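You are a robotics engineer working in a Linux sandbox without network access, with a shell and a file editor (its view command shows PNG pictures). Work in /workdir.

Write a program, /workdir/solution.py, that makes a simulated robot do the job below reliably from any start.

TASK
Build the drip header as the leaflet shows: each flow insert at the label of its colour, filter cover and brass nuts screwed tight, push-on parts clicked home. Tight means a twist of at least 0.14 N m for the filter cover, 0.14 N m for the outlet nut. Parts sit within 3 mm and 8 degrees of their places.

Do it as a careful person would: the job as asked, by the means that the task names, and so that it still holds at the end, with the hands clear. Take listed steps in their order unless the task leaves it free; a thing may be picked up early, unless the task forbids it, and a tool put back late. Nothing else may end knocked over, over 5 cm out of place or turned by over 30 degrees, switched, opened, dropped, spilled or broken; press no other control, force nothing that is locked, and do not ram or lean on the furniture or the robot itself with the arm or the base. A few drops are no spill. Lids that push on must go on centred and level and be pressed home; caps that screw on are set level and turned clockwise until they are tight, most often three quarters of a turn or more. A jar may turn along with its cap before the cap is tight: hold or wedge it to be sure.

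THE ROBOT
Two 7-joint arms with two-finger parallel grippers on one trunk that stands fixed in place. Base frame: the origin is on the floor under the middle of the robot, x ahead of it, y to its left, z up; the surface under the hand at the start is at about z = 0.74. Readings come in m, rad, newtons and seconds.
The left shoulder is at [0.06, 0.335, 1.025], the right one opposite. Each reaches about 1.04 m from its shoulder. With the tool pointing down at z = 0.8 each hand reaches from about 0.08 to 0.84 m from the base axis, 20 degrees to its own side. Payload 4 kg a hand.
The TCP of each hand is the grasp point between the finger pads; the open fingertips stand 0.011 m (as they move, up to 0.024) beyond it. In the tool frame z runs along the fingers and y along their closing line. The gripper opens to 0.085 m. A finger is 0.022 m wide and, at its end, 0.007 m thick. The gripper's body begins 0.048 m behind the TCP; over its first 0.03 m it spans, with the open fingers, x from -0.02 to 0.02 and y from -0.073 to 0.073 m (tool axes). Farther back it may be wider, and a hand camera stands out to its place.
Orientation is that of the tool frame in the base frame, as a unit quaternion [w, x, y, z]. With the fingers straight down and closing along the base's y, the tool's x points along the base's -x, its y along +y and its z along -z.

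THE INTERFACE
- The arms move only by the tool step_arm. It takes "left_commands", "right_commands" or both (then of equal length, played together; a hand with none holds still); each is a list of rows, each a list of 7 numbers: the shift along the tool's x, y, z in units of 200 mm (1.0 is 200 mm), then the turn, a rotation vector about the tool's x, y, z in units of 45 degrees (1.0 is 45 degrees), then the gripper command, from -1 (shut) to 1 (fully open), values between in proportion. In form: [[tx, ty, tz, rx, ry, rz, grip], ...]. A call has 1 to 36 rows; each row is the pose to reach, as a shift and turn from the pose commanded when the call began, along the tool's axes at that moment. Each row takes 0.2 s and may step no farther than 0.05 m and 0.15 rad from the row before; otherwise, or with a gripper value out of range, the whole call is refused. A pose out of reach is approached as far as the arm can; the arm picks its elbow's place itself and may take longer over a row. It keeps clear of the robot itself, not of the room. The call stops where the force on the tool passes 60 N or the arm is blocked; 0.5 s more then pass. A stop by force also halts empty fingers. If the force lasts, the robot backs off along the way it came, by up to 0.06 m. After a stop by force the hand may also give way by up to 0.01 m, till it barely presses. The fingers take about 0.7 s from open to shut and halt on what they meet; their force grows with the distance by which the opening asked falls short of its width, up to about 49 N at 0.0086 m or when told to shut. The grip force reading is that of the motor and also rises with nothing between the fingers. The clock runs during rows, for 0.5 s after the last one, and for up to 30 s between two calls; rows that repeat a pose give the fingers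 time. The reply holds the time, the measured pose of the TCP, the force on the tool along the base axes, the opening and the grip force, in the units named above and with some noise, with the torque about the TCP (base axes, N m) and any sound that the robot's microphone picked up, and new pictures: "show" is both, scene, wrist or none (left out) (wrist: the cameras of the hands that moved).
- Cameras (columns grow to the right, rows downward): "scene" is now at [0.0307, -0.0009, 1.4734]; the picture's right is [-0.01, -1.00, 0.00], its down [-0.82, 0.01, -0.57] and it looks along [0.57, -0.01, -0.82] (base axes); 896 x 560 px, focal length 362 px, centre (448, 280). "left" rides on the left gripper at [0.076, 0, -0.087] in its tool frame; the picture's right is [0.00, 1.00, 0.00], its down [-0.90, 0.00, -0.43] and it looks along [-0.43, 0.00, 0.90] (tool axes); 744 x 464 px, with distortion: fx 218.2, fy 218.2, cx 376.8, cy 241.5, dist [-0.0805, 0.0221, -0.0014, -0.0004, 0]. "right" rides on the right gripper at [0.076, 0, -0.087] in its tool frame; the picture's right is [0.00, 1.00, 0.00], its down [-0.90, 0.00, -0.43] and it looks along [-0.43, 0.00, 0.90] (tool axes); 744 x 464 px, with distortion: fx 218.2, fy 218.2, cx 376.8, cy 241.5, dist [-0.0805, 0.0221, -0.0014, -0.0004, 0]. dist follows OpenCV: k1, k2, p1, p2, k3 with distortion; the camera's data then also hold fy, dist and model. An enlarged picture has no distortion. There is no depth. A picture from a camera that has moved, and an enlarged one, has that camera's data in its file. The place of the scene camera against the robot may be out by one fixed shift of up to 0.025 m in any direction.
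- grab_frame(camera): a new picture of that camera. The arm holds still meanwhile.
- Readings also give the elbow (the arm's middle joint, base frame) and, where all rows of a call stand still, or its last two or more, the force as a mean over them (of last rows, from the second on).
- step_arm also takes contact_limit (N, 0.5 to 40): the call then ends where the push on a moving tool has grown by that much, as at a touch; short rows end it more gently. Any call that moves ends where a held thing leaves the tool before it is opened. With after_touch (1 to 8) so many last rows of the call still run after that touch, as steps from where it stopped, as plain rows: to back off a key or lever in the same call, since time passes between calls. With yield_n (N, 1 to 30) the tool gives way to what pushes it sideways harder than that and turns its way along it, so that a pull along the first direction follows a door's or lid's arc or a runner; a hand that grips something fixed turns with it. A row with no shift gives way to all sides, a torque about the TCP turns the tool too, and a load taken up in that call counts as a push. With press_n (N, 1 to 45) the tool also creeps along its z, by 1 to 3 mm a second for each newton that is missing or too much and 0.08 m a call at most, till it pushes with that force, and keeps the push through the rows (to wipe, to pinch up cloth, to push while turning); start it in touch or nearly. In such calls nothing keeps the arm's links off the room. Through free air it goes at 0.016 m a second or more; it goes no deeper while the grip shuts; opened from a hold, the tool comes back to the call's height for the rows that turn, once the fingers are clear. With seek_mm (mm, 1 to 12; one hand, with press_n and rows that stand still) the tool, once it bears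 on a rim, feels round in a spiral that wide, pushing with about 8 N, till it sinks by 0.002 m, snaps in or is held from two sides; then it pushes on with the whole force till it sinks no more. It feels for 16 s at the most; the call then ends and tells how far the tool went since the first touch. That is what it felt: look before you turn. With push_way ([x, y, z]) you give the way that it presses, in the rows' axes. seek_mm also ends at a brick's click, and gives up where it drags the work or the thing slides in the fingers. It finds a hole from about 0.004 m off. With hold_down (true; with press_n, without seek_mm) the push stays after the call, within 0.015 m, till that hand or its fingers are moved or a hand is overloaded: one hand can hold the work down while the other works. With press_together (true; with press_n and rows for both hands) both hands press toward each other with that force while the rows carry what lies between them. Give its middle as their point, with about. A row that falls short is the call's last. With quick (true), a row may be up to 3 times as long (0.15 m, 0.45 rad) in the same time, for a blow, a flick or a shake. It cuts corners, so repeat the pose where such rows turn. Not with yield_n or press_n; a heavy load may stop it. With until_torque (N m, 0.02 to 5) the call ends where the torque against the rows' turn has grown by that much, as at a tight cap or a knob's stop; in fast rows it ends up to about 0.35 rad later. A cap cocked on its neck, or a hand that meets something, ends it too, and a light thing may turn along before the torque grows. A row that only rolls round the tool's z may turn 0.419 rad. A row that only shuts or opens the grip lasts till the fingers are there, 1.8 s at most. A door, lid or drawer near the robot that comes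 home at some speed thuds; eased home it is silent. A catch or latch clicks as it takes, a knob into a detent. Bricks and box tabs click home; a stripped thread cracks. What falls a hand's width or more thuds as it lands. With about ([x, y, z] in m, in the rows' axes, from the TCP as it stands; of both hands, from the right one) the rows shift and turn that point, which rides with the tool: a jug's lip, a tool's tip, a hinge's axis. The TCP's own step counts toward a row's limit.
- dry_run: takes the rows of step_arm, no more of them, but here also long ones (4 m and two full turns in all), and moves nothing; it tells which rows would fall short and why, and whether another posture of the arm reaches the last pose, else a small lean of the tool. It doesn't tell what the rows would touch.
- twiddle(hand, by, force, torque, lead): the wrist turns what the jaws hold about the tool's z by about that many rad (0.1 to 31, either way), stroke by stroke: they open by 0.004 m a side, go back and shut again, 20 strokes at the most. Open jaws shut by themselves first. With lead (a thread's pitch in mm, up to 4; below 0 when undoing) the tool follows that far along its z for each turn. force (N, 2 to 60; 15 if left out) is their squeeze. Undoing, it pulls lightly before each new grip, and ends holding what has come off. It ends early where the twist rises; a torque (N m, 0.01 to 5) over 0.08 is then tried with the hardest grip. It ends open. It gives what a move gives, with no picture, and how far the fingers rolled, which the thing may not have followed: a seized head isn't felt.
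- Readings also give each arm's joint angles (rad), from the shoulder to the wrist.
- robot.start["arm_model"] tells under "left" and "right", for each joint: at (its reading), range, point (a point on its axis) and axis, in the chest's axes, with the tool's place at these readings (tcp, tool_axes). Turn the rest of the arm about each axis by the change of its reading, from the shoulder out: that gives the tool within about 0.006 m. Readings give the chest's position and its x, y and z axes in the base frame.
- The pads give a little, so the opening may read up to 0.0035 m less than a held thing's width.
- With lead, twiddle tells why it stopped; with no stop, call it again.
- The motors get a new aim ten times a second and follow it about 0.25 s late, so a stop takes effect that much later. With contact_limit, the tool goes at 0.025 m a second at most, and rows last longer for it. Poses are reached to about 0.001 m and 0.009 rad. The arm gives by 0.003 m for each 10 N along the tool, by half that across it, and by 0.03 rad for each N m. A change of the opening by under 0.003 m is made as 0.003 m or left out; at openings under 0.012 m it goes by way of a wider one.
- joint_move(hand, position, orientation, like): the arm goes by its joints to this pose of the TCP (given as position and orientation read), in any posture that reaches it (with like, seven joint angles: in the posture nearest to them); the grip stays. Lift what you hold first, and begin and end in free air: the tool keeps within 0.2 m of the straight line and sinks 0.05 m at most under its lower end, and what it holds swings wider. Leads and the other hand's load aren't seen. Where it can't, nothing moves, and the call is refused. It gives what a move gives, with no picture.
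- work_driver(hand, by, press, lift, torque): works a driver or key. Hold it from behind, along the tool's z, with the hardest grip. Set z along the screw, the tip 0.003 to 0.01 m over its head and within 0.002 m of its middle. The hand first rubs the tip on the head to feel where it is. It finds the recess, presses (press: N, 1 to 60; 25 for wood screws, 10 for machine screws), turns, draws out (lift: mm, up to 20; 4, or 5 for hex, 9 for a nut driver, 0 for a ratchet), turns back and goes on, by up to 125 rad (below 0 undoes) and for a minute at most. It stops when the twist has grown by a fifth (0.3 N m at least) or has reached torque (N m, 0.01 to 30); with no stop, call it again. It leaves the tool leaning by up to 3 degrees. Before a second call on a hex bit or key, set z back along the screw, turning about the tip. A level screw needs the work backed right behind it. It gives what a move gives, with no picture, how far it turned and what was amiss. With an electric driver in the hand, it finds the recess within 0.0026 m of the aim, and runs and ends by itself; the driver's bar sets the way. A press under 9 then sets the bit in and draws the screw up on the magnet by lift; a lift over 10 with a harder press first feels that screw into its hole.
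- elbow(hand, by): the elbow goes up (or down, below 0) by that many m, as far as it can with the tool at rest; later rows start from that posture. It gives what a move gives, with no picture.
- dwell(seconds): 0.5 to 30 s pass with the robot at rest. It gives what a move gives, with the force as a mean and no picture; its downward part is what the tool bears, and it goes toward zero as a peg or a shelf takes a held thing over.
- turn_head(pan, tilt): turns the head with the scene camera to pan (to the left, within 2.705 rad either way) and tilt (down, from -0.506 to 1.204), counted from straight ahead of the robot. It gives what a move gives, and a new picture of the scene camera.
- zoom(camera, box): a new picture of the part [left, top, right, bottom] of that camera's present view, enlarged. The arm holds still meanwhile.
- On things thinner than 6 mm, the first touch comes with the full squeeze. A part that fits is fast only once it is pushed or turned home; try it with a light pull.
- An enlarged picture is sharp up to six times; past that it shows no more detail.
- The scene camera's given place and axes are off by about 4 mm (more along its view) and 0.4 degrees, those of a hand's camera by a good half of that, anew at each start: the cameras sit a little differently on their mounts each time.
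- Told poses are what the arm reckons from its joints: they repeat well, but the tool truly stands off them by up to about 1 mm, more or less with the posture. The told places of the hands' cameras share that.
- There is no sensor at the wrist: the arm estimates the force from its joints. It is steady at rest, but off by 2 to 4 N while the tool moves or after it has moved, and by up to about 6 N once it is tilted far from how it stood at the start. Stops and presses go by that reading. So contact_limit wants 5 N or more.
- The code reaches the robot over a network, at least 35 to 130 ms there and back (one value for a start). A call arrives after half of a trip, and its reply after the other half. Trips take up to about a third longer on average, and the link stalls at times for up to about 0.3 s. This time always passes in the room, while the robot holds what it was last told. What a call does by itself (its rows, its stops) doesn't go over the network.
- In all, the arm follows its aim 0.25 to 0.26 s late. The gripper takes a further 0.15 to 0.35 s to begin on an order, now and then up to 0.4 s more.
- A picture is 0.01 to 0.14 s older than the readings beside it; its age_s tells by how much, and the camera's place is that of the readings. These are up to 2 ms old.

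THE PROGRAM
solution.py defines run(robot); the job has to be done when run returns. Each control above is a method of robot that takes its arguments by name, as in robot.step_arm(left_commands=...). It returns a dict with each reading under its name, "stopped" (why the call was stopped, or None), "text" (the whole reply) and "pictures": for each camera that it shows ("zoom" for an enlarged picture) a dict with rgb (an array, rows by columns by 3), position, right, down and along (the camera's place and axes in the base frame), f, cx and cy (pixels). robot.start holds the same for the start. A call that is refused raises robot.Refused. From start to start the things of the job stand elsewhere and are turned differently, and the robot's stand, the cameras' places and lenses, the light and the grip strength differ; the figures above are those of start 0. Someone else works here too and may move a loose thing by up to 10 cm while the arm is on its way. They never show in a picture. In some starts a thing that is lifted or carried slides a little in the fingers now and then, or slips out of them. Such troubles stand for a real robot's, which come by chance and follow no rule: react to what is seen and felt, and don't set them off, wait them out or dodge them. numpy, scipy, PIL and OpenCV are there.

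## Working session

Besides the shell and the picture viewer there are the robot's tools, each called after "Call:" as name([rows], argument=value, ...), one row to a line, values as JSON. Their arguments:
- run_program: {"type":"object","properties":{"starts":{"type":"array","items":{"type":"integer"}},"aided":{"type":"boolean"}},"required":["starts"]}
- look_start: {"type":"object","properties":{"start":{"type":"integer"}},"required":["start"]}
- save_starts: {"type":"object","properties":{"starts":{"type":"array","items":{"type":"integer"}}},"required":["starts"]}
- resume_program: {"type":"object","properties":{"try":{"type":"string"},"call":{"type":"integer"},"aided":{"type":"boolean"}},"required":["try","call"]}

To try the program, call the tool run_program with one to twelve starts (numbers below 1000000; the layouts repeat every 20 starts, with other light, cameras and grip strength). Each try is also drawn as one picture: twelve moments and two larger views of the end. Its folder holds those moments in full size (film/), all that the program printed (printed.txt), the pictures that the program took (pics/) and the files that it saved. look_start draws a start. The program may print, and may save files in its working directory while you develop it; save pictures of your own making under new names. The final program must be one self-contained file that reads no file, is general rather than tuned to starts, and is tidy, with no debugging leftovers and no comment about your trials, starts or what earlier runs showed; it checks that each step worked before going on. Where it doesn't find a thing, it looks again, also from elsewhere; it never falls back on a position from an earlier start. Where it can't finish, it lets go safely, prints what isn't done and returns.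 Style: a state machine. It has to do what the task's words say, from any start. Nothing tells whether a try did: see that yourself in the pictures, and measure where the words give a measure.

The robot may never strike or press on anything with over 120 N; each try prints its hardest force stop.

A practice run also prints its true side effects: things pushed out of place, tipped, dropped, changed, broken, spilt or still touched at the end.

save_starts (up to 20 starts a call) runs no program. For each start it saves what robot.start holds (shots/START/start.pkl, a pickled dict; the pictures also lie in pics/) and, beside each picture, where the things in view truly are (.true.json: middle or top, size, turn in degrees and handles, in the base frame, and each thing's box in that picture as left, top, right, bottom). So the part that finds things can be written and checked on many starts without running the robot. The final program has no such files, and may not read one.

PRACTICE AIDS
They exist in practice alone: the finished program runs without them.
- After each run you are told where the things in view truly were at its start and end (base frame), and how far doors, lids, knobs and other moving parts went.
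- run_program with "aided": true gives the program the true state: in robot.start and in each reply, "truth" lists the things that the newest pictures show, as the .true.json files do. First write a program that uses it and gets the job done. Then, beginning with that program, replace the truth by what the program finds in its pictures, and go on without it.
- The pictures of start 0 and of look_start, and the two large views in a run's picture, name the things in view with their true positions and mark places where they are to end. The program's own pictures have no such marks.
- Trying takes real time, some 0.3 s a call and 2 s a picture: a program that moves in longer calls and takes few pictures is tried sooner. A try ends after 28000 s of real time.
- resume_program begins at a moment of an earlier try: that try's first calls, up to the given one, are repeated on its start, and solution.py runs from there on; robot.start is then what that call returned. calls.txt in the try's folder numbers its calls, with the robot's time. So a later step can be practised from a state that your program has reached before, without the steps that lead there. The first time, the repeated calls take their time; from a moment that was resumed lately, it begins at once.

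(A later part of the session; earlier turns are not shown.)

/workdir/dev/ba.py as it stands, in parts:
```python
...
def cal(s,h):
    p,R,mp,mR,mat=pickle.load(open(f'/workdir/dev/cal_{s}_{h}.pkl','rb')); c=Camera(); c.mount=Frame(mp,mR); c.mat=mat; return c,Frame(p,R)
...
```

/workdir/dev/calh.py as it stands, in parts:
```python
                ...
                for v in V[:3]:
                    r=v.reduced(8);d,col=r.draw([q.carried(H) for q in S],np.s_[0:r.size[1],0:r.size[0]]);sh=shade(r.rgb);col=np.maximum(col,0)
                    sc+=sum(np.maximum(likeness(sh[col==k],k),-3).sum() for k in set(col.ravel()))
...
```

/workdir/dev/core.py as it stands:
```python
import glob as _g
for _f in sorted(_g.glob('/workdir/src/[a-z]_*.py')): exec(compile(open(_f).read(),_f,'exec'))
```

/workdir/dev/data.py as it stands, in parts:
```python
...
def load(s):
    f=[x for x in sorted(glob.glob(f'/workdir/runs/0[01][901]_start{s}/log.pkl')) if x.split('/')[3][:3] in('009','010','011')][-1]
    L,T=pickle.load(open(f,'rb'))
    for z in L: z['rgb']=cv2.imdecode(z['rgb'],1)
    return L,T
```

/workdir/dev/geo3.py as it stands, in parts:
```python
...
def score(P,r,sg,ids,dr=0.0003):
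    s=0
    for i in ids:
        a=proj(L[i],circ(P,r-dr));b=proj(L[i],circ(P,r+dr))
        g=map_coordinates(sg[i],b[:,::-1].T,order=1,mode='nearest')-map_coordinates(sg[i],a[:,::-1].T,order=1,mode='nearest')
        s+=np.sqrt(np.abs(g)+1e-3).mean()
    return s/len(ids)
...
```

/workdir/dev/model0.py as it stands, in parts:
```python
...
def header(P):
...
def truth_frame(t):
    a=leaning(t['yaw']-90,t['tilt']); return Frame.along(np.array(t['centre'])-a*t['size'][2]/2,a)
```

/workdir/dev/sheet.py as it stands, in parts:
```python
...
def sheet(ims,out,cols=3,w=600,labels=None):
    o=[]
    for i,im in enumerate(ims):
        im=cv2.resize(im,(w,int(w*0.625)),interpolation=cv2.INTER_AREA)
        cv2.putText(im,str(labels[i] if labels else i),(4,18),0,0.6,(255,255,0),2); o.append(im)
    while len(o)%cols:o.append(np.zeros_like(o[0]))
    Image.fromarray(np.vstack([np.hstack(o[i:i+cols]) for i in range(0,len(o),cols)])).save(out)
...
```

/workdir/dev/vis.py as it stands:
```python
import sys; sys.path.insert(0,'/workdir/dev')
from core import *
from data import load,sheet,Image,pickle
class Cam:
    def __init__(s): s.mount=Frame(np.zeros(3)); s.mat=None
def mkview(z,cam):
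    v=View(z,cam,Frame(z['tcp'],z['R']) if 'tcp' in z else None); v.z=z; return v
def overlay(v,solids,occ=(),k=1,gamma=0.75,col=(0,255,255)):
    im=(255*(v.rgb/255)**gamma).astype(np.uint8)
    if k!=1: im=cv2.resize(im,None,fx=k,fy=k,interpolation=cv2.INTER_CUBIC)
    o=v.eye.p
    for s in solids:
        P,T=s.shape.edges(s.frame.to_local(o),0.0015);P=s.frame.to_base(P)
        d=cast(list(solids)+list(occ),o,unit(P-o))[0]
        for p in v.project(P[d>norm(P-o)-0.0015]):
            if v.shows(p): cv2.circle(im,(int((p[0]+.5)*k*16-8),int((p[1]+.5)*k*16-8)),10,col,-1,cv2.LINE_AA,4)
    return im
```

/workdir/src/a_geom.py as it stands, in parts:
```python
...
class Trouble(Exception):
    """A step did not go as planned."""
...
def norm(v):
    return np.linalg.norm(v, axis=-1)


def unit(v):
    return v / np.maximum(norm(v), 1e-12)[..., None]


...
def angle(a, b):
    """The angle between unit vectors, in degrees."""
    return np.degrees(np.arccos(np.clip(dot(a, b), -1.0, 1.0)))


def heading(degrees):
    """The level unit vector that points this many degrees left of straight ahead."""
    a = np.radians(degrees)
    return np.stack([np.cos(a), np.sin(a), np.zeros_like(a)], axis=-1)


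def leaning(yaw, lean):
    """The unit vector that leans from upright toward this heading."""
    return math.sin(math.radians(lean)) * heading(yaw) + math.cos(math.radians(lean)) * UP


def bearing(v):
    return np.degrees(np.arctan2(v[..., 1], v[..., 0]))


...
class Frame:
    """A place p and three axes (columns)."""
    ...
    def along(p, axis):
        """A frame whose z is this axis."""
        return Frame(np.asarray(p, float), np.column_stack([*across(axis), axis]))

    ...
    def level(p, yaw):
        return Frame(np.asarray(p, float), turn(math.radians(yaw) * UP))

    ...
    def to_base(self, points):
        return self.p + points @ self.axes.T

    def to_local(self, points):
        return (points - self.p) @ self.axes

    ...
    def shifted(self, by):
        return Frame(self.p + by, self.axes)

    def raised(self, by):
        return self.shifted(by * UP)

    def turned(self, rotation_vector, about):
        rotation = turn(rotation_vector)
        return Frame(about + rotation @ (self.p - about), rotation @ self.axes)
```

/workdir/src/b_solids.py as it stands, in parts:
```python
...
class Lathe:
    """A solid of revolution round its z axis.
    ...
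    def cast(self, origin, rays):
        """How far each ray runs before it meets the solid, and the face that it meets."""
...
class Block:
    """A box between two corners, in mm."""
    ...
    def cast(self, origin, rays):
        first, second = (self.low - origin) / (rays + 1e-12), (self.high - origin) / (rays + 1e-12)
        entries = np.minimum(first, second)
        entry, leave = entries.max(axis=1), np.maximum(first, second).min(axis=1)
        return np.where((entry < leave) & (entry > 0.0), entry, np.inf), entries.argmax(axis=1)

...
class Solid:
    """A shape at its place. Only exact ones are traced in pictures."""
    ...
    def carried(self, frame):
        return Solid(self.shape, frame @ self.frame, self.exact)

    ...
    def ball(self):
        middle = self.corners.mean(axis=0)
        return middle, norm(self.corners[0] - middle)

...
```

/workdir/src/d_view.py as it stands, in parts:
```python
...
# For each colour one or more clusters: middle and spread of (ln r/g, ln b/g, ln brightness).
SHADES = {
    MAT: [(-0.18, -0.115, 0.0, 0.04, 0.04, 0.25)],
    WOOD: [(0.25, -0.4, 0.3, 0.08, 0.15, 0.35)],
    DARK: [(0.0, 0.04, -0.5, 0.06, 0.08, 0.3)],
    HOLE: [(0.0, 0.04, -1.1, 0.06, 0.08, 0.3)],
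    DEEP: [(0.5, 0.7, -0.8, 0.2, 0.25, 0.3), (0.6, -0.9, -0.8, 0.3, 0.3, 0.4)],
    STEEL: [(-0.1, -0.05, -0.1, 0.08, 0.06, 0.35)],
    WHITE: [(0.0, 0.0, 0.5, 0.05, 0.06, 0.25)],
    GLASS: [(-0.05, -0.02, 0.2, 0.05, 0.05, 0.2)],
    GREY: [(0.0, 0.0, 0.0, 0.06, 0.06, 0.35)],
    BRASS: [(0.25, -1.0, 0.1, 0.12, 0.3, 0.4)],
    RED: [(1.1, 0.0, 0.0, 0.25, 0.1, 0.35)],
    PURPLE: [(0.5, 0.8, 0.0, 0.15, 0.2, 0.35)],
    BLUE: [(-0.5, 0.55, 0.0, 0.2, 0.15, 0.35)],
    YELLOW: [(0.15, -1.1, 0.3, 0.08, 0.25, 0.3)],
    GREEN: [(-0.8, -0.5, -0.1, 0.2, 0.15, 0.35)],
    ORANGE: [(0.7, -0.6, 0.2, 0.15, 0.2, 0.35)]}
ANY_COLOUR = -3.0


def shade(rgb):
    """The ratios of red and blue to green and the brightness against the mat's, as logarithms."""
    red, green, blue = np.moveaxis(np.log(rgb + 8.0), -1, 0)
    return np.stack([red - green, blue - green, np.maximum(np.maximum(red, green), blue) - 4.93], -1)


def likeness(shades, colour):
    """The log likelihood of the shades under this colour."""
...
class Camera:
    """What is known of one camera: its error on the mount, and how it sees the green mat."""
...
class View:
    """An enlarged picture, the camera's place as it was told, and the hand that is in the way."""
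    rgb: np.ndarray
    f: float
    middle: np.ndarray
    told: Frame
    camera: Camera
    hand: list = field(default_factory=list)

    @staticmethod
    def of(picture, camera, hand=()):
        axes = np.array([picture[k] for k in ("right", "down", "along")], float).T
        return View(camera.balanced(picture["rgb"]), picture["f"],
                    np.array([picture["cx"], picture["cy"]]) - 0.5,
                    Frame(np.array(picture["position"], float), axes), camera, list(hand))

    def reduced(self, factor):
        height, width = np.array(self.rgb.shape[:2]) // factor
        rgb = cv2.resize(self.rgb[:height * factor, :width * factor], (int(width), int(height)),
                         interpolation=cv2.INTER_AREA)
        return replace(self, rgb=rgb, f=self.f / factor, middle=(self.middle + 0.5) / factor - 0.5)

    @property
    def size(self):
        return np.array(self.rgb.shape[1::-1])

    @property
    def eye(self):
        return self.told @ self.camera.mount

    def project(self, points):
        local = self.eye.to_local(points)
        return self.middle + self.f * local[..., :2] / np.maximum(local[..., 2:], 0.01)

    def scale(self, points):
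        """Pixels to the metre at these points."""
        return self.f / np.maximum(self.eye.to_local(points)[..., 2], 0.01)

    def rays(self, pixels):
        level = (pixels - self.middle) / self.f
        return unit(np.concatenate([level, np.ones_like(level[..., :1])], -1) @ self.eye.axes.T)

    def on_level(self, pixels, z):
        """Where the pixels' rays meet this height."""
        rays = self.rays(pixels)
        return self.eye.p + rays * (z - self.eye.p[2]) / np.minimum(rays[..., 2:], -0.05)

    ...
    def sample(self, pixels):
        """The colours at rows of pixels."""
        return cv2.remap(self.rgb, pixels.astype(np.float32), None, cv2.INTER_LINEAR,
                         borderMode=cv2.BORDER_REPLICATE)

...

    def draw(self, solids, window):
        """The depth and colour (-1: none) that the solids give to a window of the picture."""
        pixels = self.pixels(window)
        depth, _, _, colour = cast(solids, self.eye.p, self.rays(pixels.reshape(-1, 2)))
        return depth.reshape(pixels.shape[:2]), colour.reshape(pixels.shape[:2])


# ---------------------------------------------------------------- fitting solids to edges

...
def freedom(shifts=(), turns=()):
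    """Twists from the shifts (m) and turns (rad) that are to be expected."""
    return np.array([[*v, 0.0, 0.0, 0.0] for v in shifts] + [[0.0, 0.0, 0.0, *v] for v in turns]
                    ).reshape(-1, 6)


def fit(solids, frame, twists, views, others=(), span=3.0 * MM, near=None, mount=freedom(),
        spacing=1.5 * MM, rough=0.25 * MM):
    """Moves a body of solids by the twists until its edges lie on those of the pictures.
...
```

View /workdir/dev/s.png

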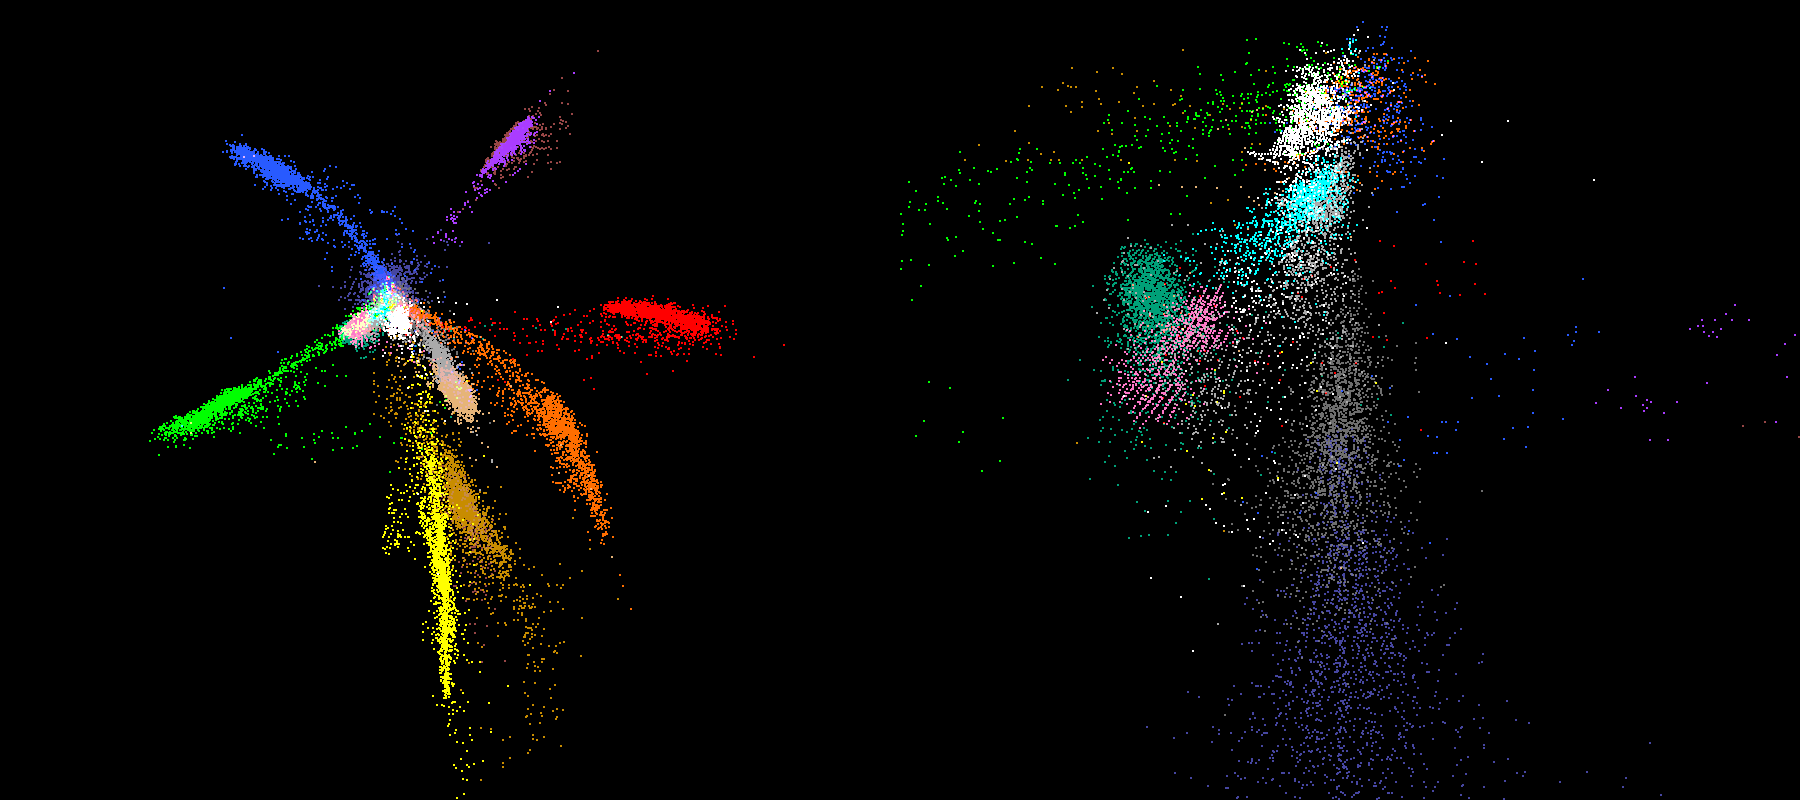

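```bash
cd /workdir; cat > src/c_things.py <<'EOF'


# ---------------------------------------------------------------- the things of the job

(MAT, WOOD, DARK, HOLE, DEEP, WHITE, GLASS, GREY, STEEL, BRASS, RED, PURPLE,
 BLUE, YELLOW, GREEN, ORANGE) = range(16)
LABEL_COLOURS = {"blue": BLUE, "yellow": YELLOW, "green": GREEN, "orange": ORANGE}
DROP, CLICK, SCREW = "drop in", "click home", "screw tight"


@dataclass(frozen=True, eq=False)
class Kind:
    """A kind of loose thing."""
    name: str
    shape: object
    colour: int                 # the colour by which it is noticed
    joint: str = None
    hold: tuple = None          # the stretch of its height, in mm, that the pads may take
    leans: tuple = (0, 90, 180)  # how far its axis leans in the ways that it can rest
    rough: float = 0.25 * MM    # how far its true outline strays from the shape

    @property
    def height(self):
        return self.shape.corners[:, 2].max()

    @property
    def middle(self):
        return self.height / 2.0 * UP

    @property
    def width(self):
        return 2.0 * self.shape.radius


SCREEN = Kind("filter screen", Lathe(
    (0, 0, RED), (0, 10.3, RED), (0.7, 11, RED), (16, 11, GREY), (50, 11, RED), (65.3, 11, RED),
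    (66, 10.3, RED), (66, 0)), RED, DROP, (20, 66))
CARTRIDGE = Kind("pressure cartridge", Lathe(
    (0, 0, WHITE), (0, 8.6, WHITE), (0.4, 9, WHITE), (4.6, 9, DARK), (6.1, 9, WHITE), (29.2, 9, DARK),
    (30.7, 9, WHITE), (35.6, 9, WHITE), (36, 8.6, WHITE), (36, 0)), WHITE, DROP, (0, 36))
CAP = Kind("cartridge cap", Lathe(
    (38, 0, DEEP), (38, 14.8, DEEP), (0, 14.8, PURPLE), (0, 17.7, PURPLE), (40.8, 17.7, PURPLE),
    (42, 16.5, PURPLE), (42, 0)), PURPLE, CLICK, (0, 41), rough=0.4 * MM)
COVER = Kind("filter cover", Lathe(
    (69, 0, GLASS), (69, 21, GLASS), (0, 21, GLASS), (0, 24.2, DARK), (15.5, 24.2, DARK),
    (15.6, 23.6, GLASS), (72, 23.6, GLASS), (73, 22.6, GLASS), (73, 0)),
    GLASS, SCREW, (16, 72), rough=0.5 * MM)
VENT = Kind("air vent", Lathe(
    (0, 0, WHITE), (0, 5.7, WHITE), (0.8, 6.5, WHITE), (14, 6.5, WHITE), (14, 11, WHITE), (37, 11, DARK),
    (37, 13, DARK), (43.5, 13, DARK), (45, 11.5, DARK), (45, 0)), WHITE, CLICK, (37, 44), (0, 85, 180))
GAUGE = Kind("pressure gauge", Lathe(
    (0, 0, BRASS), (0, 5, BRASS), (14, 5, BRASS), (14, 9, BRASS), (23, 9, STEEL), (23, 21, STEEL),
    (39.5, 21, GREY), (41, 19.7, WHITE), (41, 0)), WHITE, CLICK, (23, 40), (0, 56, 90, 180))
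WHEEL = Kind("handwheel", Lathe(
    (12, 0, HOLE), (12, 4.4, HOLE), (0, 4.4, RED), (0, 13.2, RED), (16, 13.2, RED), (17, 12.6, RED),
    (17, 0)), RED, CLICK, (0, 16), rough=0.9 * MM)
NUT = Kind("brass nut", Lathe(
    (35, 0, DEEP), (35, 12, DEEP), (0, 12, BRASS), (0, 14.2, BRASS), (37.2, 14.2, BRASS),
    (38, 13.4, BRASS), (38, 3.9, BRASS), (50, 3.9, BRASS), (56, 2.9, BRASS), (56, 0)),
    BRASS, SCREW, (0, 37), (0, 90), rough=0.4 * MM)
INSERTS = {colour: Kind(f"{name} flow insert", Lathe(
    (0, 0, colour), (0, 6, colour), (0.5, 6.5, colour), (31.5, 6.5, colour), (32, 6, colour),
    (32, 1.5, DARK), (32, 0)), colour, DROP, (0, 32)) for name, colour in LABEL_COLOURS.items()}
RACK_TOP, RACK_FLOOR, BOARD_TOP = 22.0, 6.0, 12.0
RACKS = (Kind("long rack", Block((-90, -18, 0), (90, 18, RACK_TOP), WOOD), WOOD, leans=()),
         Kind("short rack", Block((-54, -22, 0), (54, 22, RACK_TOP), WOOD), WOOD, leans=()))

# The header, in mm: from the middle of its row of outlets, x runs to the back and y to the left.
OUTLETS_Y = (90, 30, -30, -90)
STEMS_X, MAIN_X = 52, 98
FILTER_Y, CARTRIDGE_Y, GAUGE_Y, VENT_Y = 185, 125, 0, -120
BOARD = Block((-43.7, -149.3, 0), (132, 239.3, BOARD_TOP), WOOD)


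def spot(x, y, z=0.0):
    return Frame(MM * np.array([x, y, z], float))


def label_block(colour):
    return Block((-41, -25, BOARD_TOP), (-21, 25, BOARD_TOP + 0.1), colour)


def header_solids(labels=()):
    """The bare header on its board, with the labels of these colours."""
    def socket(radius, shoulder, neck, top, bore, colour=DARK, inside=HOLE):
        body = [(shoulder, radius, colour), (shoulder, neck, colour)] if neck < radius else []
        return Lathe((BOARD_TOP, radius, colour), *body, (top, neck, colour), (top, bore, inside),
                     (top - 13, bore, inside), (top - 13, 0))

    outlet, branch = socket(14.4, 43.8, 10.5, 57.1, 7), Lathe((5, 9.7, DARK), (MAIN_X, 9.7))
    valve = Lathe((BOARD_TOP, 13, DARK), (47.8, 13, DARK), (47.8, 4, BRASS), (58.9, 4, BRASS),
                  (59.9, 3, BRASS), (59.9, 0))
    main = Lathe((-140, 0, DARK), (-140, 13.6, DARK), (215, 13.6, BRASS), (215, 16.7, BRASS),
                 (236.3, 16.7, BRASS), (236.3, 0))
    solids = [Solid(BOARD, spot(0, 0)),
              Solid(Block((-12, 120, BOARD_TOP), (24, 220, BOARD_TOP + 0.1), WHITE), spot(0, 0)),
              Solid(main, Frame.along(spot(MAIN_X, 0, 30).p, heading(90.0))),
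              Solid(socket(24.9, 51.9, 19, 64.9, 11.4), spot(MAIN_X, FILTER_Y)),
              Solid(socket(17.9, 49.8, 13.5, 63.1, 9.4), spot(MAIN_X, CARTRIDGE_Y)),
              Solid(socket(10.9, 0, 10.9, 63.2, 5.4, BRASS, DEEP), spot(MAIN_X, GAUGE_Y)),
              Solid(socket(11.9, 0, 11.9, 63.2, 6.9), spot(MAIN_X, VENT_Y))]
    for y in OUTLETS_Y:
        solids += [Solid(outlet, spot(0, y)), Solid(valve, spot(STEMS_X, y)),
                   Solid(branch, Frame.along(spot(0, y, 28.2).p, heading(0.0)))]
    solids += [Solid(Block((-17, -4.5, BOARD_TOP), (17, 4.5, 48), GREY), spot(MAIN_X, y), False)
               for y in (155, 60, -60)]
    return solids + [Solid(label_block(colour), spot(0, y)) for y, colour in zip(OUTLETS_Y, labels)]


@dataclass(eq=False)
class Seat:
    """Where a part belongs: the place of its foot on the header."""
    kind: Kind
    foot: Frame
    done: bool = False
    tries: int = 0


def leaflet_steps(labels):
    """The seats in the leaflet's order, given the labels' colours from the left."""
    return [Seat(SCREEN, spot(MAIN_X, FILTER_Y, 52)), Seat(CARTRIDGE, spot(MAIN_X, CARTRIDGE_Y, 50)),
            Seat(CAP, spot(MAIN_X, CARTRIDGE_Y, 50)), Seat(COVER, spot(MAIN_X, FILTER_Y, 52)),
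            Seat(VENT, spot(MAIN_X, VENT_Y, 50)), Seat(GAUGE, spot(MAIN_X, GAUGE_Y, 50)),
            *(Seat(WHEEL, spot(STEMS_X, y, 47.8)) for y in OUTLETS_Y),
            *(Seat(INSERTS[colour], spot(0, y, 44)) for y, colour in zip(OUTLETS_Y, labels)),
            *(Seat(NUT, spot(0, y, 44)) for y in OUTLETS_Y)]


@dataclass(eq=False)
class Thing:
    """A loose thing where it was last seen."""
    kind: Kind
    frame: Frame

    @property
    def solid(self):
        return Solid(self.kind.shape, self.frame)

    @property
    def middle(self):
        return self.frame.to_base(self.kind.middle)

    @property
    def lean(self):
        return angle(self.frame.z, UP)


def resting(kind, xy, yaw, lean, floor):
    """The frame of a thing that rests on this floor with its middle over xy."""
    frame = Frame.along(np.zeros(3), leaning(yaw, lean)) if lean else Frame.level(np.zeros(3), yaw)
    foot = np.array([*xy[:2], 0.0]) - frame.to_base(kind.middle) * [1.0, 1.0, 0.0]
    return frame.shifted(foot).raised(floor - underside(kind, frame))


def underside(kind, frame):
    """The height of the thing's lowest point."""
    if not kind.leans:
        return frame.p[2]
    return frame.p[2] + np.min(kind.shape.s * frame.z[2] - kind.shape.r * norm(frame.z[:2]))
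EOF
python - <<'EOF'
s=open('/workdir/src/d_view.py').read()
a=s.index("SHADES = {");b=s.index("ANY_COLOUR =")
s=s[:a]+'''SHADES = {
    MAT: [(-0.17, -0.12, -0.1, 0.03, 0.03, 0.2), (-0.15, -0.11, -0.6, 0.04, 0.04, 0.3)],
    WOOD: [(0.19, -0.36, 0.2, 0.04, 0.06, 0.3), (0.15, -0.4, -0.5, 0.07, 0.1, 0.4)],
    DARK: [(-0.03, 0.01, -0.85, 0.04, 0.05, 0.32)],
    HOLE: [(-0.04, 0.04, -1.5, 0.05, 0.06, 0.4)],
    DEEP: [(0.42, 0.58, -0.8, 0.1, 0.15, 0.3), (0.55, -1.0, -0.8, 0.2, 0.3, 0.5)],
    WHITE: [(-0.01, -0.04, 0.5, 0.03, 0.045, 0.16), (-0.03, -0.07, -0.05, 0.035, 0.045, 0.25)],
    GLASS: [(-0.05, -0.025, 0.15, 0.03, 0.03, 0.15), (-0.1, -0.06, 0.0, 0.025, 0.025, 0.14)],
    GREY: [(-0.04, -0.03, -0.15, 0.05, 0.06, 0.35)],
    STEEL: [(-0.14, -0.08, -0.3, 0.035, 0.04, 0.25), (-0.02, -0.02, 0.2, 0.05, 0.07, 0.35)],
    BRASS: [(0.2, -0.78, 0.05, 0.06, 0.14, 0.4), (0.35, -1.1, -0.2, 0.1, 0.25, 0.45),
            (0.08, -0.45, 0.6, 0.05, 0.16, 0.15), (0.06, -0.85, -0.45, 0.08, 0.2, 0.35)],
    RED: [(0.93, -0.07, 0.05, 0.16, 0.07, 0.38)],
    PURPLE: [(0.41, 0.65, 0.03, 0.06, 0.1, 0.28)],
    BLUE: [(-0.43, 0.52, 0.05, 0.1, 0.11, 0.38)],
    YELLOW: [(0.13, -1.2, 0.3, 0.05, 0.26, 0.3)],
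    GREEN: [(-0.65, -0.44, -0.1, 0.13, 0.09, 0.35)],
    ORANGE: [(0.63, -0.6, 0.3, 0.09, 0.18, 0.35)]}
'''+s[b:]
a=s.index("    def draw(self");b=s.index("# ---------------------------------------------------------------- fitting")
s=s[:a]+'''    def outline(self, solid, window):
        """The depth and colour (-1: none) that a solid gives to a window of the picture."""
        pixels = self.pixels(window)
        depth, face = solid.cast(self.eye.p, self.rays(pixels.reshape(-1, 2)))
        colour = np.where(np.isfinite(depth), solid.shape.colours[face], -1)
        return depth.reshape(pixels.shape[:2]), colour.reshape(pixels.shape[:2])

    def draw(self, solids):
        """The depth and colour (-1: none) that the solids give to the whole picture."""
        depths, colours = np.full(self.size[::-1], np.inf), np.full(self.size[::-1], -1)
        for solid in solids:
            window = self.window(solid.corners)
            if depths[window].size:
                depth, colour = self.outline(solid, window)
                front = depth < depths[window]
                depths[window][front], colours[window][front] = depth[front], colour[front]
        return depths, colours


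'''+s[b:]
s=s.replace('''    def reduced(self, factor):
        height''','''    def coarse(self, point, grain):
        """The view with pixels of about this size at the point."""
        factor = max(int(round(self.scale(point) * grain)), 1)
        height''')
open('/workdir/src/d_view.py','w').write(s)
EOF
cat > src/e_world.py <<'EOF'


# ---------------------------------------------------------------- finding things

class Evidence:
    """What a picture shows that the known solids and the bare mat do not explain."""

    def __init__(self, view, known):
        self.view, self.shades = view, shade(view.rgb)
        self.depth, self.expected = view.draw(known)
        hand_depth = view.draw(view.hand)[0]
        self.open = cv2.dilate(np.isfinite(hand_depth).astype(np.uint8), np.ones((3, 3))) == 0
        self.base = np.zeros(self.depth.shape, np.float32)
        self._expect(np.s_[:, :])

    def _expect(self, window):
        expected = np.maximum(self.expected[window], MAT)
        for colour in np.unique(expected):
            here = expected == colour
            self.base[window][here] = np.maximum(likeness(self.shades[window][here], colour), ANY_COLOUR)

    def add(self, solid):
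        """Counts the solid among the known ones."""
        window = self.view.window(solid.corners)
        if self.depth[window].size:
            depth, colour = self.view.outline(solid, window)
            front = depth < self.depth[window]
            self.depth[window][front], self.expected[window][front] = depth[front], colour[front]
            self._expect(window)

    def gain(self, colour, window):
        """For each pixel, from -1 to 1: how much better this colour explains it."""
        better = np.maximum(likeness(self.shades[window], colour), ANY_COLOUR) - self.base[window]
        return (np.clip(better / 2.0, -1.0, 1.0) * self.open[window]).astype(np.float32)

    def support(self, solid):
        """The area (m2) that speaks for the solid, and that area as a share of its outline."""
        window = self.view.window(solid.corners)
        if not self.depth[window].size:
            return 0.0, 0.0
        depth, colours = self.view.outline(solid, window)
        seen = depth < self.depth[window] + 2.0 * MM
        total = sum(self.gain(colour, window)[seen & (colours == colour)].sum()
                    for colour in np.unique(colours[seen & (colours >= 0)]))
        return total / self.view.scale(solid.ball[0]) ** 2, total / max(np.sum(colours >= 0), 1)

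    def patches(self, colour, least):
        """The unexplained patches of a colour with this area (m2) or more: (area, pixels)."""
        odd = self.open & (self.base < 0.5)
        mask = np.zeros(odd.shape, np.uint8)
        mask[odd] = likeness(self.shades[odd], colour) > np.maximum(self.base[odd] + 2.0, -1.5)
        mask = cv2.morphologyEx(mask, cv2.MORPH_CLOSE, np.ones((2, 2)))
        mask = cv2.morphologyEx(mask, cv2.MORPH_OPEN, np.ones((4, 4)))
        _, labels, stats, middles = cv2.connectedComponentsWithStats(mask)
        areas = stats[:, 4] / self.view.scale(self.view.on_level(middles, TABLE_Z + 0.02)) ** 2
        found = []
        for k in np.flatnonzero(areas[1:] >= least) + 1:
            left, top, width, height = stats[k, :4]
            rows, columns = np.nonzero(labels[top:top + height, left:left + width] == k)
            found.append((areas[k], np.column_stack([columns + left, rows + top]).astype(float)))
        return sorted(found, key=lambda patch: -patch[0])

    def slide(self, bodies, reach):
        """For each body (a list of solids): the best shift in the picture, with its score."""
        corners = np.vstack([solid.corners for body in bodies for solid in body])
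        reach = int(reach * self.view.scale(corners.mean(axis=0))) + 1
        window = self.view.window(corners)
        rows, columns = window
        if not self.depth[window].size:
            return [(-np.inf, np.zeros(2))] * len(bodies)
        wide = self.view.window(corners, reach)
        margins = ((reach - rows.start + wide[0].start, reach + rows.stop - wide[0].stop),
                   (reach - columns.start + wide[1].start, reach + columns.stop - wide[1].stop))
        gains, results, patch = {}, [], self.view.cut(window)
        for body in bodies:
            colours, scores = patch.draw(body)[1], np.zeros((2 * reach + 1,) * 2, np.float32)
            for colour in np.unique(colours[colours >= 0]):
                if colour not in gains:
                    gains[colour] = np.pad(self.gain(colour, wide), margins)
                scores += cv2.matchTemplate(gains[colour], (colours == colour).astype(np.float32),
                                            cv2.TM_CCORR)
            _, best, _, place = cv2.minMaxLoc(scores)
            results.append((best, np.array(place) - float(reach)))
        return results


def thing_freedom(thing):
    """The ways in which a resting thing may be off its guessed place."""
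    shifts = [(4 * MM, 0, 0), (0, 4 * MM, 0)]
    if not thing.kind.leans:
        return freedom(shifts, [0.1 * UP])
    if thing.lean < 1.0 or thing.lean > 179.0:
        return freedom([*shifts, 0.3 * MM * UP])
    return freedom([*shifts, 0.7 * MM * UP], [0.15 * UP, 0.04 * unit(np.cross(UP, thing.frame.z))])


def trace_thing(thing, views, others, span=3.0 * MM, twists=None):
    """Fits the thing to the edges in the views; gives the share of its edges that was found."""
    twists = thing_freedom(thing) if twists is None else twists
    near = [solid for solid in others if norm(solid.ball[0] - thing.middle) < solid.ball[1] + 0.15]
    thing.frame, found = fit([Solid(thing.kind.shape, spot(0, 0))], thing.frame, twists, views, near,
                             span, spacing=(1.2 if thing.kind.leans else 2.5) * MM,
                             rough=thing.kind.rough)
    return found


class World:
    """What is known of the header, the leaflet and the loose things."""

    def __init__(self):
        self.header, self.labels = None, ()
        self.seats, self.things = [], []
        self.leaflet, self.mat = [], None

    # ------------------------------------------------------------ what stands where

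    def place(self, seat):
        return self.header @ seat.foot

    def body(self):
        """The header with the parts that are on it, in its own frame."""
        return header_solids(self.labels) + [Solid(seat.kind.shape, seat.foot, False)
                                             for seat in self.seats if seat.done]

    def fixed(self):
        return [solid.carried(self.header) for solid in self.body()] + self.leaflet

    def solids(self, without=None):
        return self.fixed() + [thing.solid for thing in self.things if thing is not without]

    def loose(self, kind):
        return [thing for thing in self.things if thing.kind is kind]

    def wanted(self):
        """How many things of each kind lie loose."""
        return Counter([*RACKS, *(seat.kind for seat in self.seats if not seat.done)])

    def on_mat(self, point, margin=0.0):
        return cv2.pointPolygonTest(self.mat, (float(point[0]), float(point[1])), True) > margin

    def floors(self, kind, point, things):
        """The heights above the mat, in mm, at which a thing can rest over this point."""
        def over(solid):
            return solid.shape.gap(solid.frame.to_local(np.array([[*point[:2], TABLE_Z + 0.006]])))[0] < 0

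        if kind in RACKS:
            return [0.0]
        if any(thing.kind in RACKS and over(thing.solid) for thing in things):
            return [RACK_TOP, RACK_FLOOR] if kind.width < 0.014 else [RACK_TOP]
        return [BOARD_TOP] if over(Solid(BOARD, self.header)) else [0.0]

    # ------------------------------------------------------------ the header and its surroundings

    def find_header(self, view, guess=None):
        """Finds the header in a view, near the guess or else at the largest patch of wood."""
        start = guess.p if guess else view.on_level(view.size / 2.0, TABLE_Z)
        evidence, body = Evidence(view.coarse(start, 3.0 * MM), []), header_solids(self.labels)
        if guess:
            frames = [guess]
        else:
            middles = [evidence.view.on_level(pixels.mean(axis=0), TABLE_Z)
                       for _, pixels in evidence.patches(WOOD, 0.01)[:3]]
            frames = [Frame.level(middle, yaw) @ spot(-30, -60) for middle in middles
                      for yaw in range(-40, 41, 8)]
        if not frames:
            raise Trouble("the header was not seen")
        results = [evidence.slide([[solid.carried(frame) for solid in body]], 0.07)[0] for frame in frames]
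        best = int(np.argmax([score for score, _ in results]))
        pixel = evidence.view.project(frames[best].p) + results[best][1]
        frame = Frame(evidence.view.on_level(pixel, TABLE_Z), frames[best].axes)
        twists = freedom(np.diag([0.01, 0.01, 0.02]), [0.1 * UP])
        for span in (12.0 * MM, 4.0 * MM):
            frame, found = fit(body, frame, twists, [view], span=span, spacing=3.0 * MM)
        if found < 0.4:
            raise Trouble("the header was not recognised")
        return frame

    def read_labels(self, view):
        """Notes which colour lies before which outlet."""
        face = MM * np.stack(np.meshgrid(np.linspace(-39, -23, 9), np.linspace(-23, 23, 24),
                                         [BOARD_TOP]), axis=-1).reshape(1, -1, 3)
        shares_of = []
        for y in OUTLETS_Y:
            shades = shade(view.sample(view.project((self.header @ spot(0, y)).to_base(face))))
            shares_of.append({colour: np.mean(likeness(shades, colour) > -1.5)
                              for colour in LABEL_COLOURS.values()})
        labels = max(itertools.permutations(LABEL_COLOURS.values()),
                     key=lambda order: sum(share[colour] for share, colour in zip(shares_of, order)))
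        if sorted(share[colour] for share, colour in zip(shares_of, labels))[1] < 0.15:
            raise Trouble("the labels could not be read")
        self.labels, self.seats = labels, leaflet_steps(labels)

    def find_surroundings(self, view):
        """Finds the mat's outline and puts a leaning wall where the leaflet stands."""
        self.leaflet = []
        evidence = Evidence(view.coarse(self.header.p, 2.5 * MM), self.fixed())
        green = cv2.morphologyEx(((evidence.expected < 0) & (evidence.base > 1.0)).astype(np.uint8),
                                 cv2.MORPH_OPEN, np.ones((7, 7)))
        contour = max(cv2.findContours(green, cv2.RETR_EXTERNAL, cv2.CHAIN_APPROX_SIMPLE)[0],
                      key=cv2.contourArea)
        self.mat = cv2.convexHull(evidence.view.on_level(contour[:, 0].astype(float), TABLE_Z)
                                  [:, :2].astype(np.float32))
        sheets = [evidence.view.on_level(pixels, TABLE_Z) for _, pixels in evidence.patches(WHITE, 0.003)]
        sheets = [points for points in sheets if self.header.to_local(points)[:, 0].min() > 0.1
                  and self.on_mat(points[np.argmin(points[:, 0])])]
        if sheets:
            points = np.vstack(sheets)

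            def along_edge(yaw):
                ahead = points @ heading(yaw)
                return np.sum(ahead < ahead.min() + 0.012)

            frame = Frame.level(np.zeros(3), max(range(-40, 41, 2), key=along_edge))
            local = frame.to_local(points) / MM
            front = local[local[:, 0] < local[:, 0].min() + 80.0]
            wall = Block((0, front[:, 1].min() - 10, 0), (60, front[:, 1].max() + 10, 320), WHITE)
            foot = frame @ spot(front[:, 0].min() - 6.0, 0, TABLE_Z / MM)
            self.leaflet = [Solid(wall, foot.turned(math.radians(20.0) * foot.axes[:, 1], foot.p), False)]

    # ------------------------------------------------------------ the loose things

    def _guesses(self, evidence, kind, pixels, things):
        """The best ways for a thing of this kind to explain a patch."""
        view, middle = evidence.view, pixels.mean(axis=0)
        ways = [(yaw, 0) for yaw in range(0, 180, 6)] if kind in RACKS else [
            (yaw, lean) for lean in kind.leans for yaw in (range(0, 360, 15) if lean % 180 else [0])]
        frames = [resting(kind, view.on_level(middle, TABLE_Z + 0.02), *way, TABLE_Z) for way in ways]
        results = evidence.slide([[Solid(kind.shape, frame)] for frame in frames],
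                                 0.03 if kind in RACKS else kind.height / 2.0 + 0.006)
        guesses = []
        for k in np.argsort([-score for score, _ in results])[:4]:
            centre = frames[k].to_base(kind.middle)
            for floor in (0.0, RACK_FLOOR, BOARD_TOP, RACK_TOP):
                point = view.on_level(view.project(centre) + results[k][1], centre[2] + floor * MM)
                possible = floor in self.floors(kind, point, things) and not (floor == RACK_FLOOR and ways[k][1])
                if (possible or floor == 0.0) and self.on_mat(point, -0.02):
                    guess = Thing(kind, resting(kind, point, *ways[k], TABLE_Z + floor * MM))
                    area, share = evidence.support(guess.solid)
                    trust = (1.0 if possible else 0.8) * (0.9 if ways[k][1] == 180 else 1.0)
                    guesses.append((area * trust, share, guess))
        return sorted(guesses, key=lambda guess: -guess[0])[:1]

    def detect(self, view, wanted, known):
        """The things of the wanted kinds that the view shows besides the known things."""
        fixed, found = self.fixed(), []
        evidence = Evidence(view.coarse(view.on_level(view.size / 2.0, TABLE_Z), 1.0 * MM),
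                            fixed + [thing.solid for thing in known])
        for kinds in (RACKS, *[[kind for kind in wanted if kind not in RACKS]] * 2):
            kinds = [kind for kind in kinds if wanted[kind] > sum(thing.kind is kind for thing in found)]
            patches = {colour: evidence.patches(colour, 40.0 * MM * MM)
                       for colour in {kind.colour for kind in kinds}}
            guesses = []
            for kind in kinds:
                face = 0.004 if kind in RACKS else kind.width * min(kind.width, kind.height)
                for area, pixels in patches[kind.colour]:
                    if 0.2 * face < area < 14.0 * face:
                        guesses += self._guesses(evidence, kind, pixels, known + found)
            before = len(found)
            for _, _, thing in sorted(guesses, key=lambda guess: -guess[0]):
                if (wanted[thing.kind] > sum(other.kind is thing.kind for other in found)
                        and evidence.support(thing.solid)[1] > 0.2):
                    trace_thing(thing, [view], fixed + [other.solid for other in known + found])
                    if evidence.support(thing.solid)[1] > 0.33:
                        found.append(thing)
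                        evidence.add(thing.solid)
            if kinds and kinds[0] not in RACKS and len(found) == before:
                break
        return found, evidence
EOF
python - <<'EOF'
s=open('/workdir/src/d_view.py').read()
s=s.replace('''    @property
    def size(self):''','''    def cut(self, window):
        return replace(self, rgb=self.rgb[window], middle=self.middle - [window[1].start, window[0].start])

    @property
    def size(self):''')
s=s.replace('''    def coarse(self''','''    @staticmethod
    def joined(tiles):
        """One view from tiles that a camera took from one place, given row by row."""
        return replace(tiles[0][0], rgb=np.vstack([np.hstack([tile.rgb for tile in row]) for row in tiles]))

    def coarse(self''')
s=s.replace('''    @property
    def eye(self):
        return self.told @ self.camera.mount
''','''    @property
    def eye(self):
        return self.told @ self.camera.mount
''')
open('/workdir/src/d_view.py','w').write(s)
EOF
cd dev; sed -i 's/r=v.reduced(8);d,col=r.draw(\[q.carried(H) for q in S\],np.s_\[0:r.size\[1\],0:r.size\[0\]\])/r=v.coarse(H.p,.004);d,col=r.draw([q.carried(H) for q in S])/' calh.py
cat > det.py <<'EOF'
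from ba import *
NM={'filter screen':SCREEN,'pressure cartridge':CARTRIDGE,'cartridge cap':CAP,'filter cover':COVER,'pressure gauge':GAUGE,'air vent':VENT,'valve handwheel':WHEEL,'outlet nut':NUT,**{k.name:k for k in INSERTS.values()}}
def scene(s,L):
    c=Camera();t=[View.of(z,c) for z in L if z['tag']=='tile'];v=View.joined([[t[0],t[2]],[t[1],t[3]]])
    W=World();t0=time.time();H0=W.find_header(v);t1=time.time()
    Hs=[cal(s,h)[1] for h in HANDS];W.header=Frame(np.array([*((Hs[0].p+Hs[1].p)/2)[:2],.74]))
    c.mount=Frame((W.header.p-H0.p)@v.told.axes)
    W.read_labels(v)
    _,q=fit(W.body(),W.header,freedom(),[v],mount=freedom(np.eye(3)*.01,np.eye(3)*.007),span=4*MM,spacing=3*MM)
    W.find_surroundings(v);t2=time.time()
    W.things,ev=W.detect(v,W.wanted(),[]);t3=time.time()
    print(s,'hdr',((H0.p-W.header.p)/MM).round(),round(q,2),W.labels,'leaf',[(W.header.to_local(x.frame.p)[0].round(3),round(bearing(x.frame.axes[:,0]))) for x in W.leaflet],'n',len(W.things),'t %.1f %.1f %.1f'%(t1-t0,t2-t1,t3-t2),flush=True)
    return W,v,ev
def compare(things,T):
    out=[]
    for t in T:
        c=[x for x in things if x.kind is NM[t['name']]]
        if not c: out.append('MISSING '+t['name']);continue
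        x=min(c,key=lambda x:norm(x.middle-t['centre']));d=(x.middle-t['centre'])/MM
        a=angle(x.frame.z,truth_frame(t).z) if x.kind not in(VENT,GAUGE) else abs(x.lean-t['tilt'])
        if norm(d)>3.5 or a>6: out.append(f"{t['name']} {d.round()} {a:.0f}deg")
    return out
if __name__=='__main__':
  for s in map(int,sys.argv[1:]):
    L,T=load(s);W,v,ev=scene(s,L);print('   ',compare(W.things,T))
    im=overlay(v,[x.solid for x in W.things]+W.leaflet,W.fixed());cv2.imwrite(f'det{s}.png',im[130:900,100:1700,::-1])
    pickle.dump(([(x.kind.name,x.frame.p,x.frame.axes) for x in W.things],W.header.p,v.camera.mount.p,v.camera.mount.axes,W.mat,[(x.shape.low,x.shape.high,x.frame.p,x.frame.axes) for x in W.leaflet]),open(f'w{s}.pkl','wb'))
EOF
sed -i 's/np.clip(255\*(v.rgb/XX/; s/im=(255\*(v.rgb\/255)\*\*gamma)/im=(255*np.clip(v.rgb\/255,0,1)**gamma)/' vis.py
(python det.py 0 1 2 4 5 7 8 > a.txt 2>&1 &  python det.py 9 12 14 16 17 18 19 > b.txt 2>&1; wait); cat a.txt b.txt
```

```text
Traceback (most recent call last):
  File "/workdir/dev/det.py", line 25, in <module>
    L,T=load(s);W,v,ev=scene(s,L);print('   ',compare(W.things,T))
                       ~~~~~^^^^^
  File "/workdir/dev/det.py", line 5, in scene
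    W=World();t0=time.time();H0=W.find_header(v);t1=time.time()
                                ~~~~~~~~~~~~~^^^
  File "/workdir/src/e_world.py", line 175, in find_header
    raise Trouble("the header was not recognised")
core.Trouble: the header was not recognised
Traceback (most recent call last):
  File "/workdir/dev/det.py", line 25, in <module>
    L,T=load(s);W,v,ev=scene(s,L);print('   ',compare(W.things,T))
                       ~~~~~^^^^^
  File "/workdir/dev/det.py", line 5, in scene
    W=World();t0=time.time();H0=W.find_header(v);t1=time.time()
                                ~~~~~~~~~~~~~^^^
  File "/workdir/src/e_world.py", line 175, in find_header
    raise Trouble("the header was not recognised")
core.Trouble: the header was not recognised
```

```bash
cd /workdir/dev; cat > t1.py <<'EOF'
from det import *
import core
L,T=load(0)
c=Camera();t=[View.of(z,c) for z in L if z['tag']=='tile'];v=View.joined([[t[0],t[2]],[t[1],t[3]]])
print([(x.middle,x.f) for x in t],c.mat)
f0=core.fit;R=[]
def f(*a,**k):
    r=f0(*a,**k);print(a[1].p,r[0].p,r[1]);R.append(a[1]);R.append(r[0]);return r
core.fit=f
try: World().find_header(v)
except Trouble as e: print(e)
sheet([overlay(v,[s.carried(F) for s in header_solids()])[150:600,550:1270] for F in (R[0],R[-1])],'s.png',2,800)
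EOF
python t1.py
```

```text
[(array([895.5, 558.9]), 1195.6), (array([895.5,   0.1]), 1195.6), (array([ -0.5, 558.9]), 1195.6), (array([-0.5,  0.1]), 1195.6)] [125. 144. 127.]
[ 0.6164 -0.0118  0.74  ] [ 0.6132 -0.0088  0.7446] 0.37543859649122807
[ 0.6132 -0.0088  0.7446] [ 0.6132 -0.0088  0.7446] 0.37456140350877193
the header was not recognised
```

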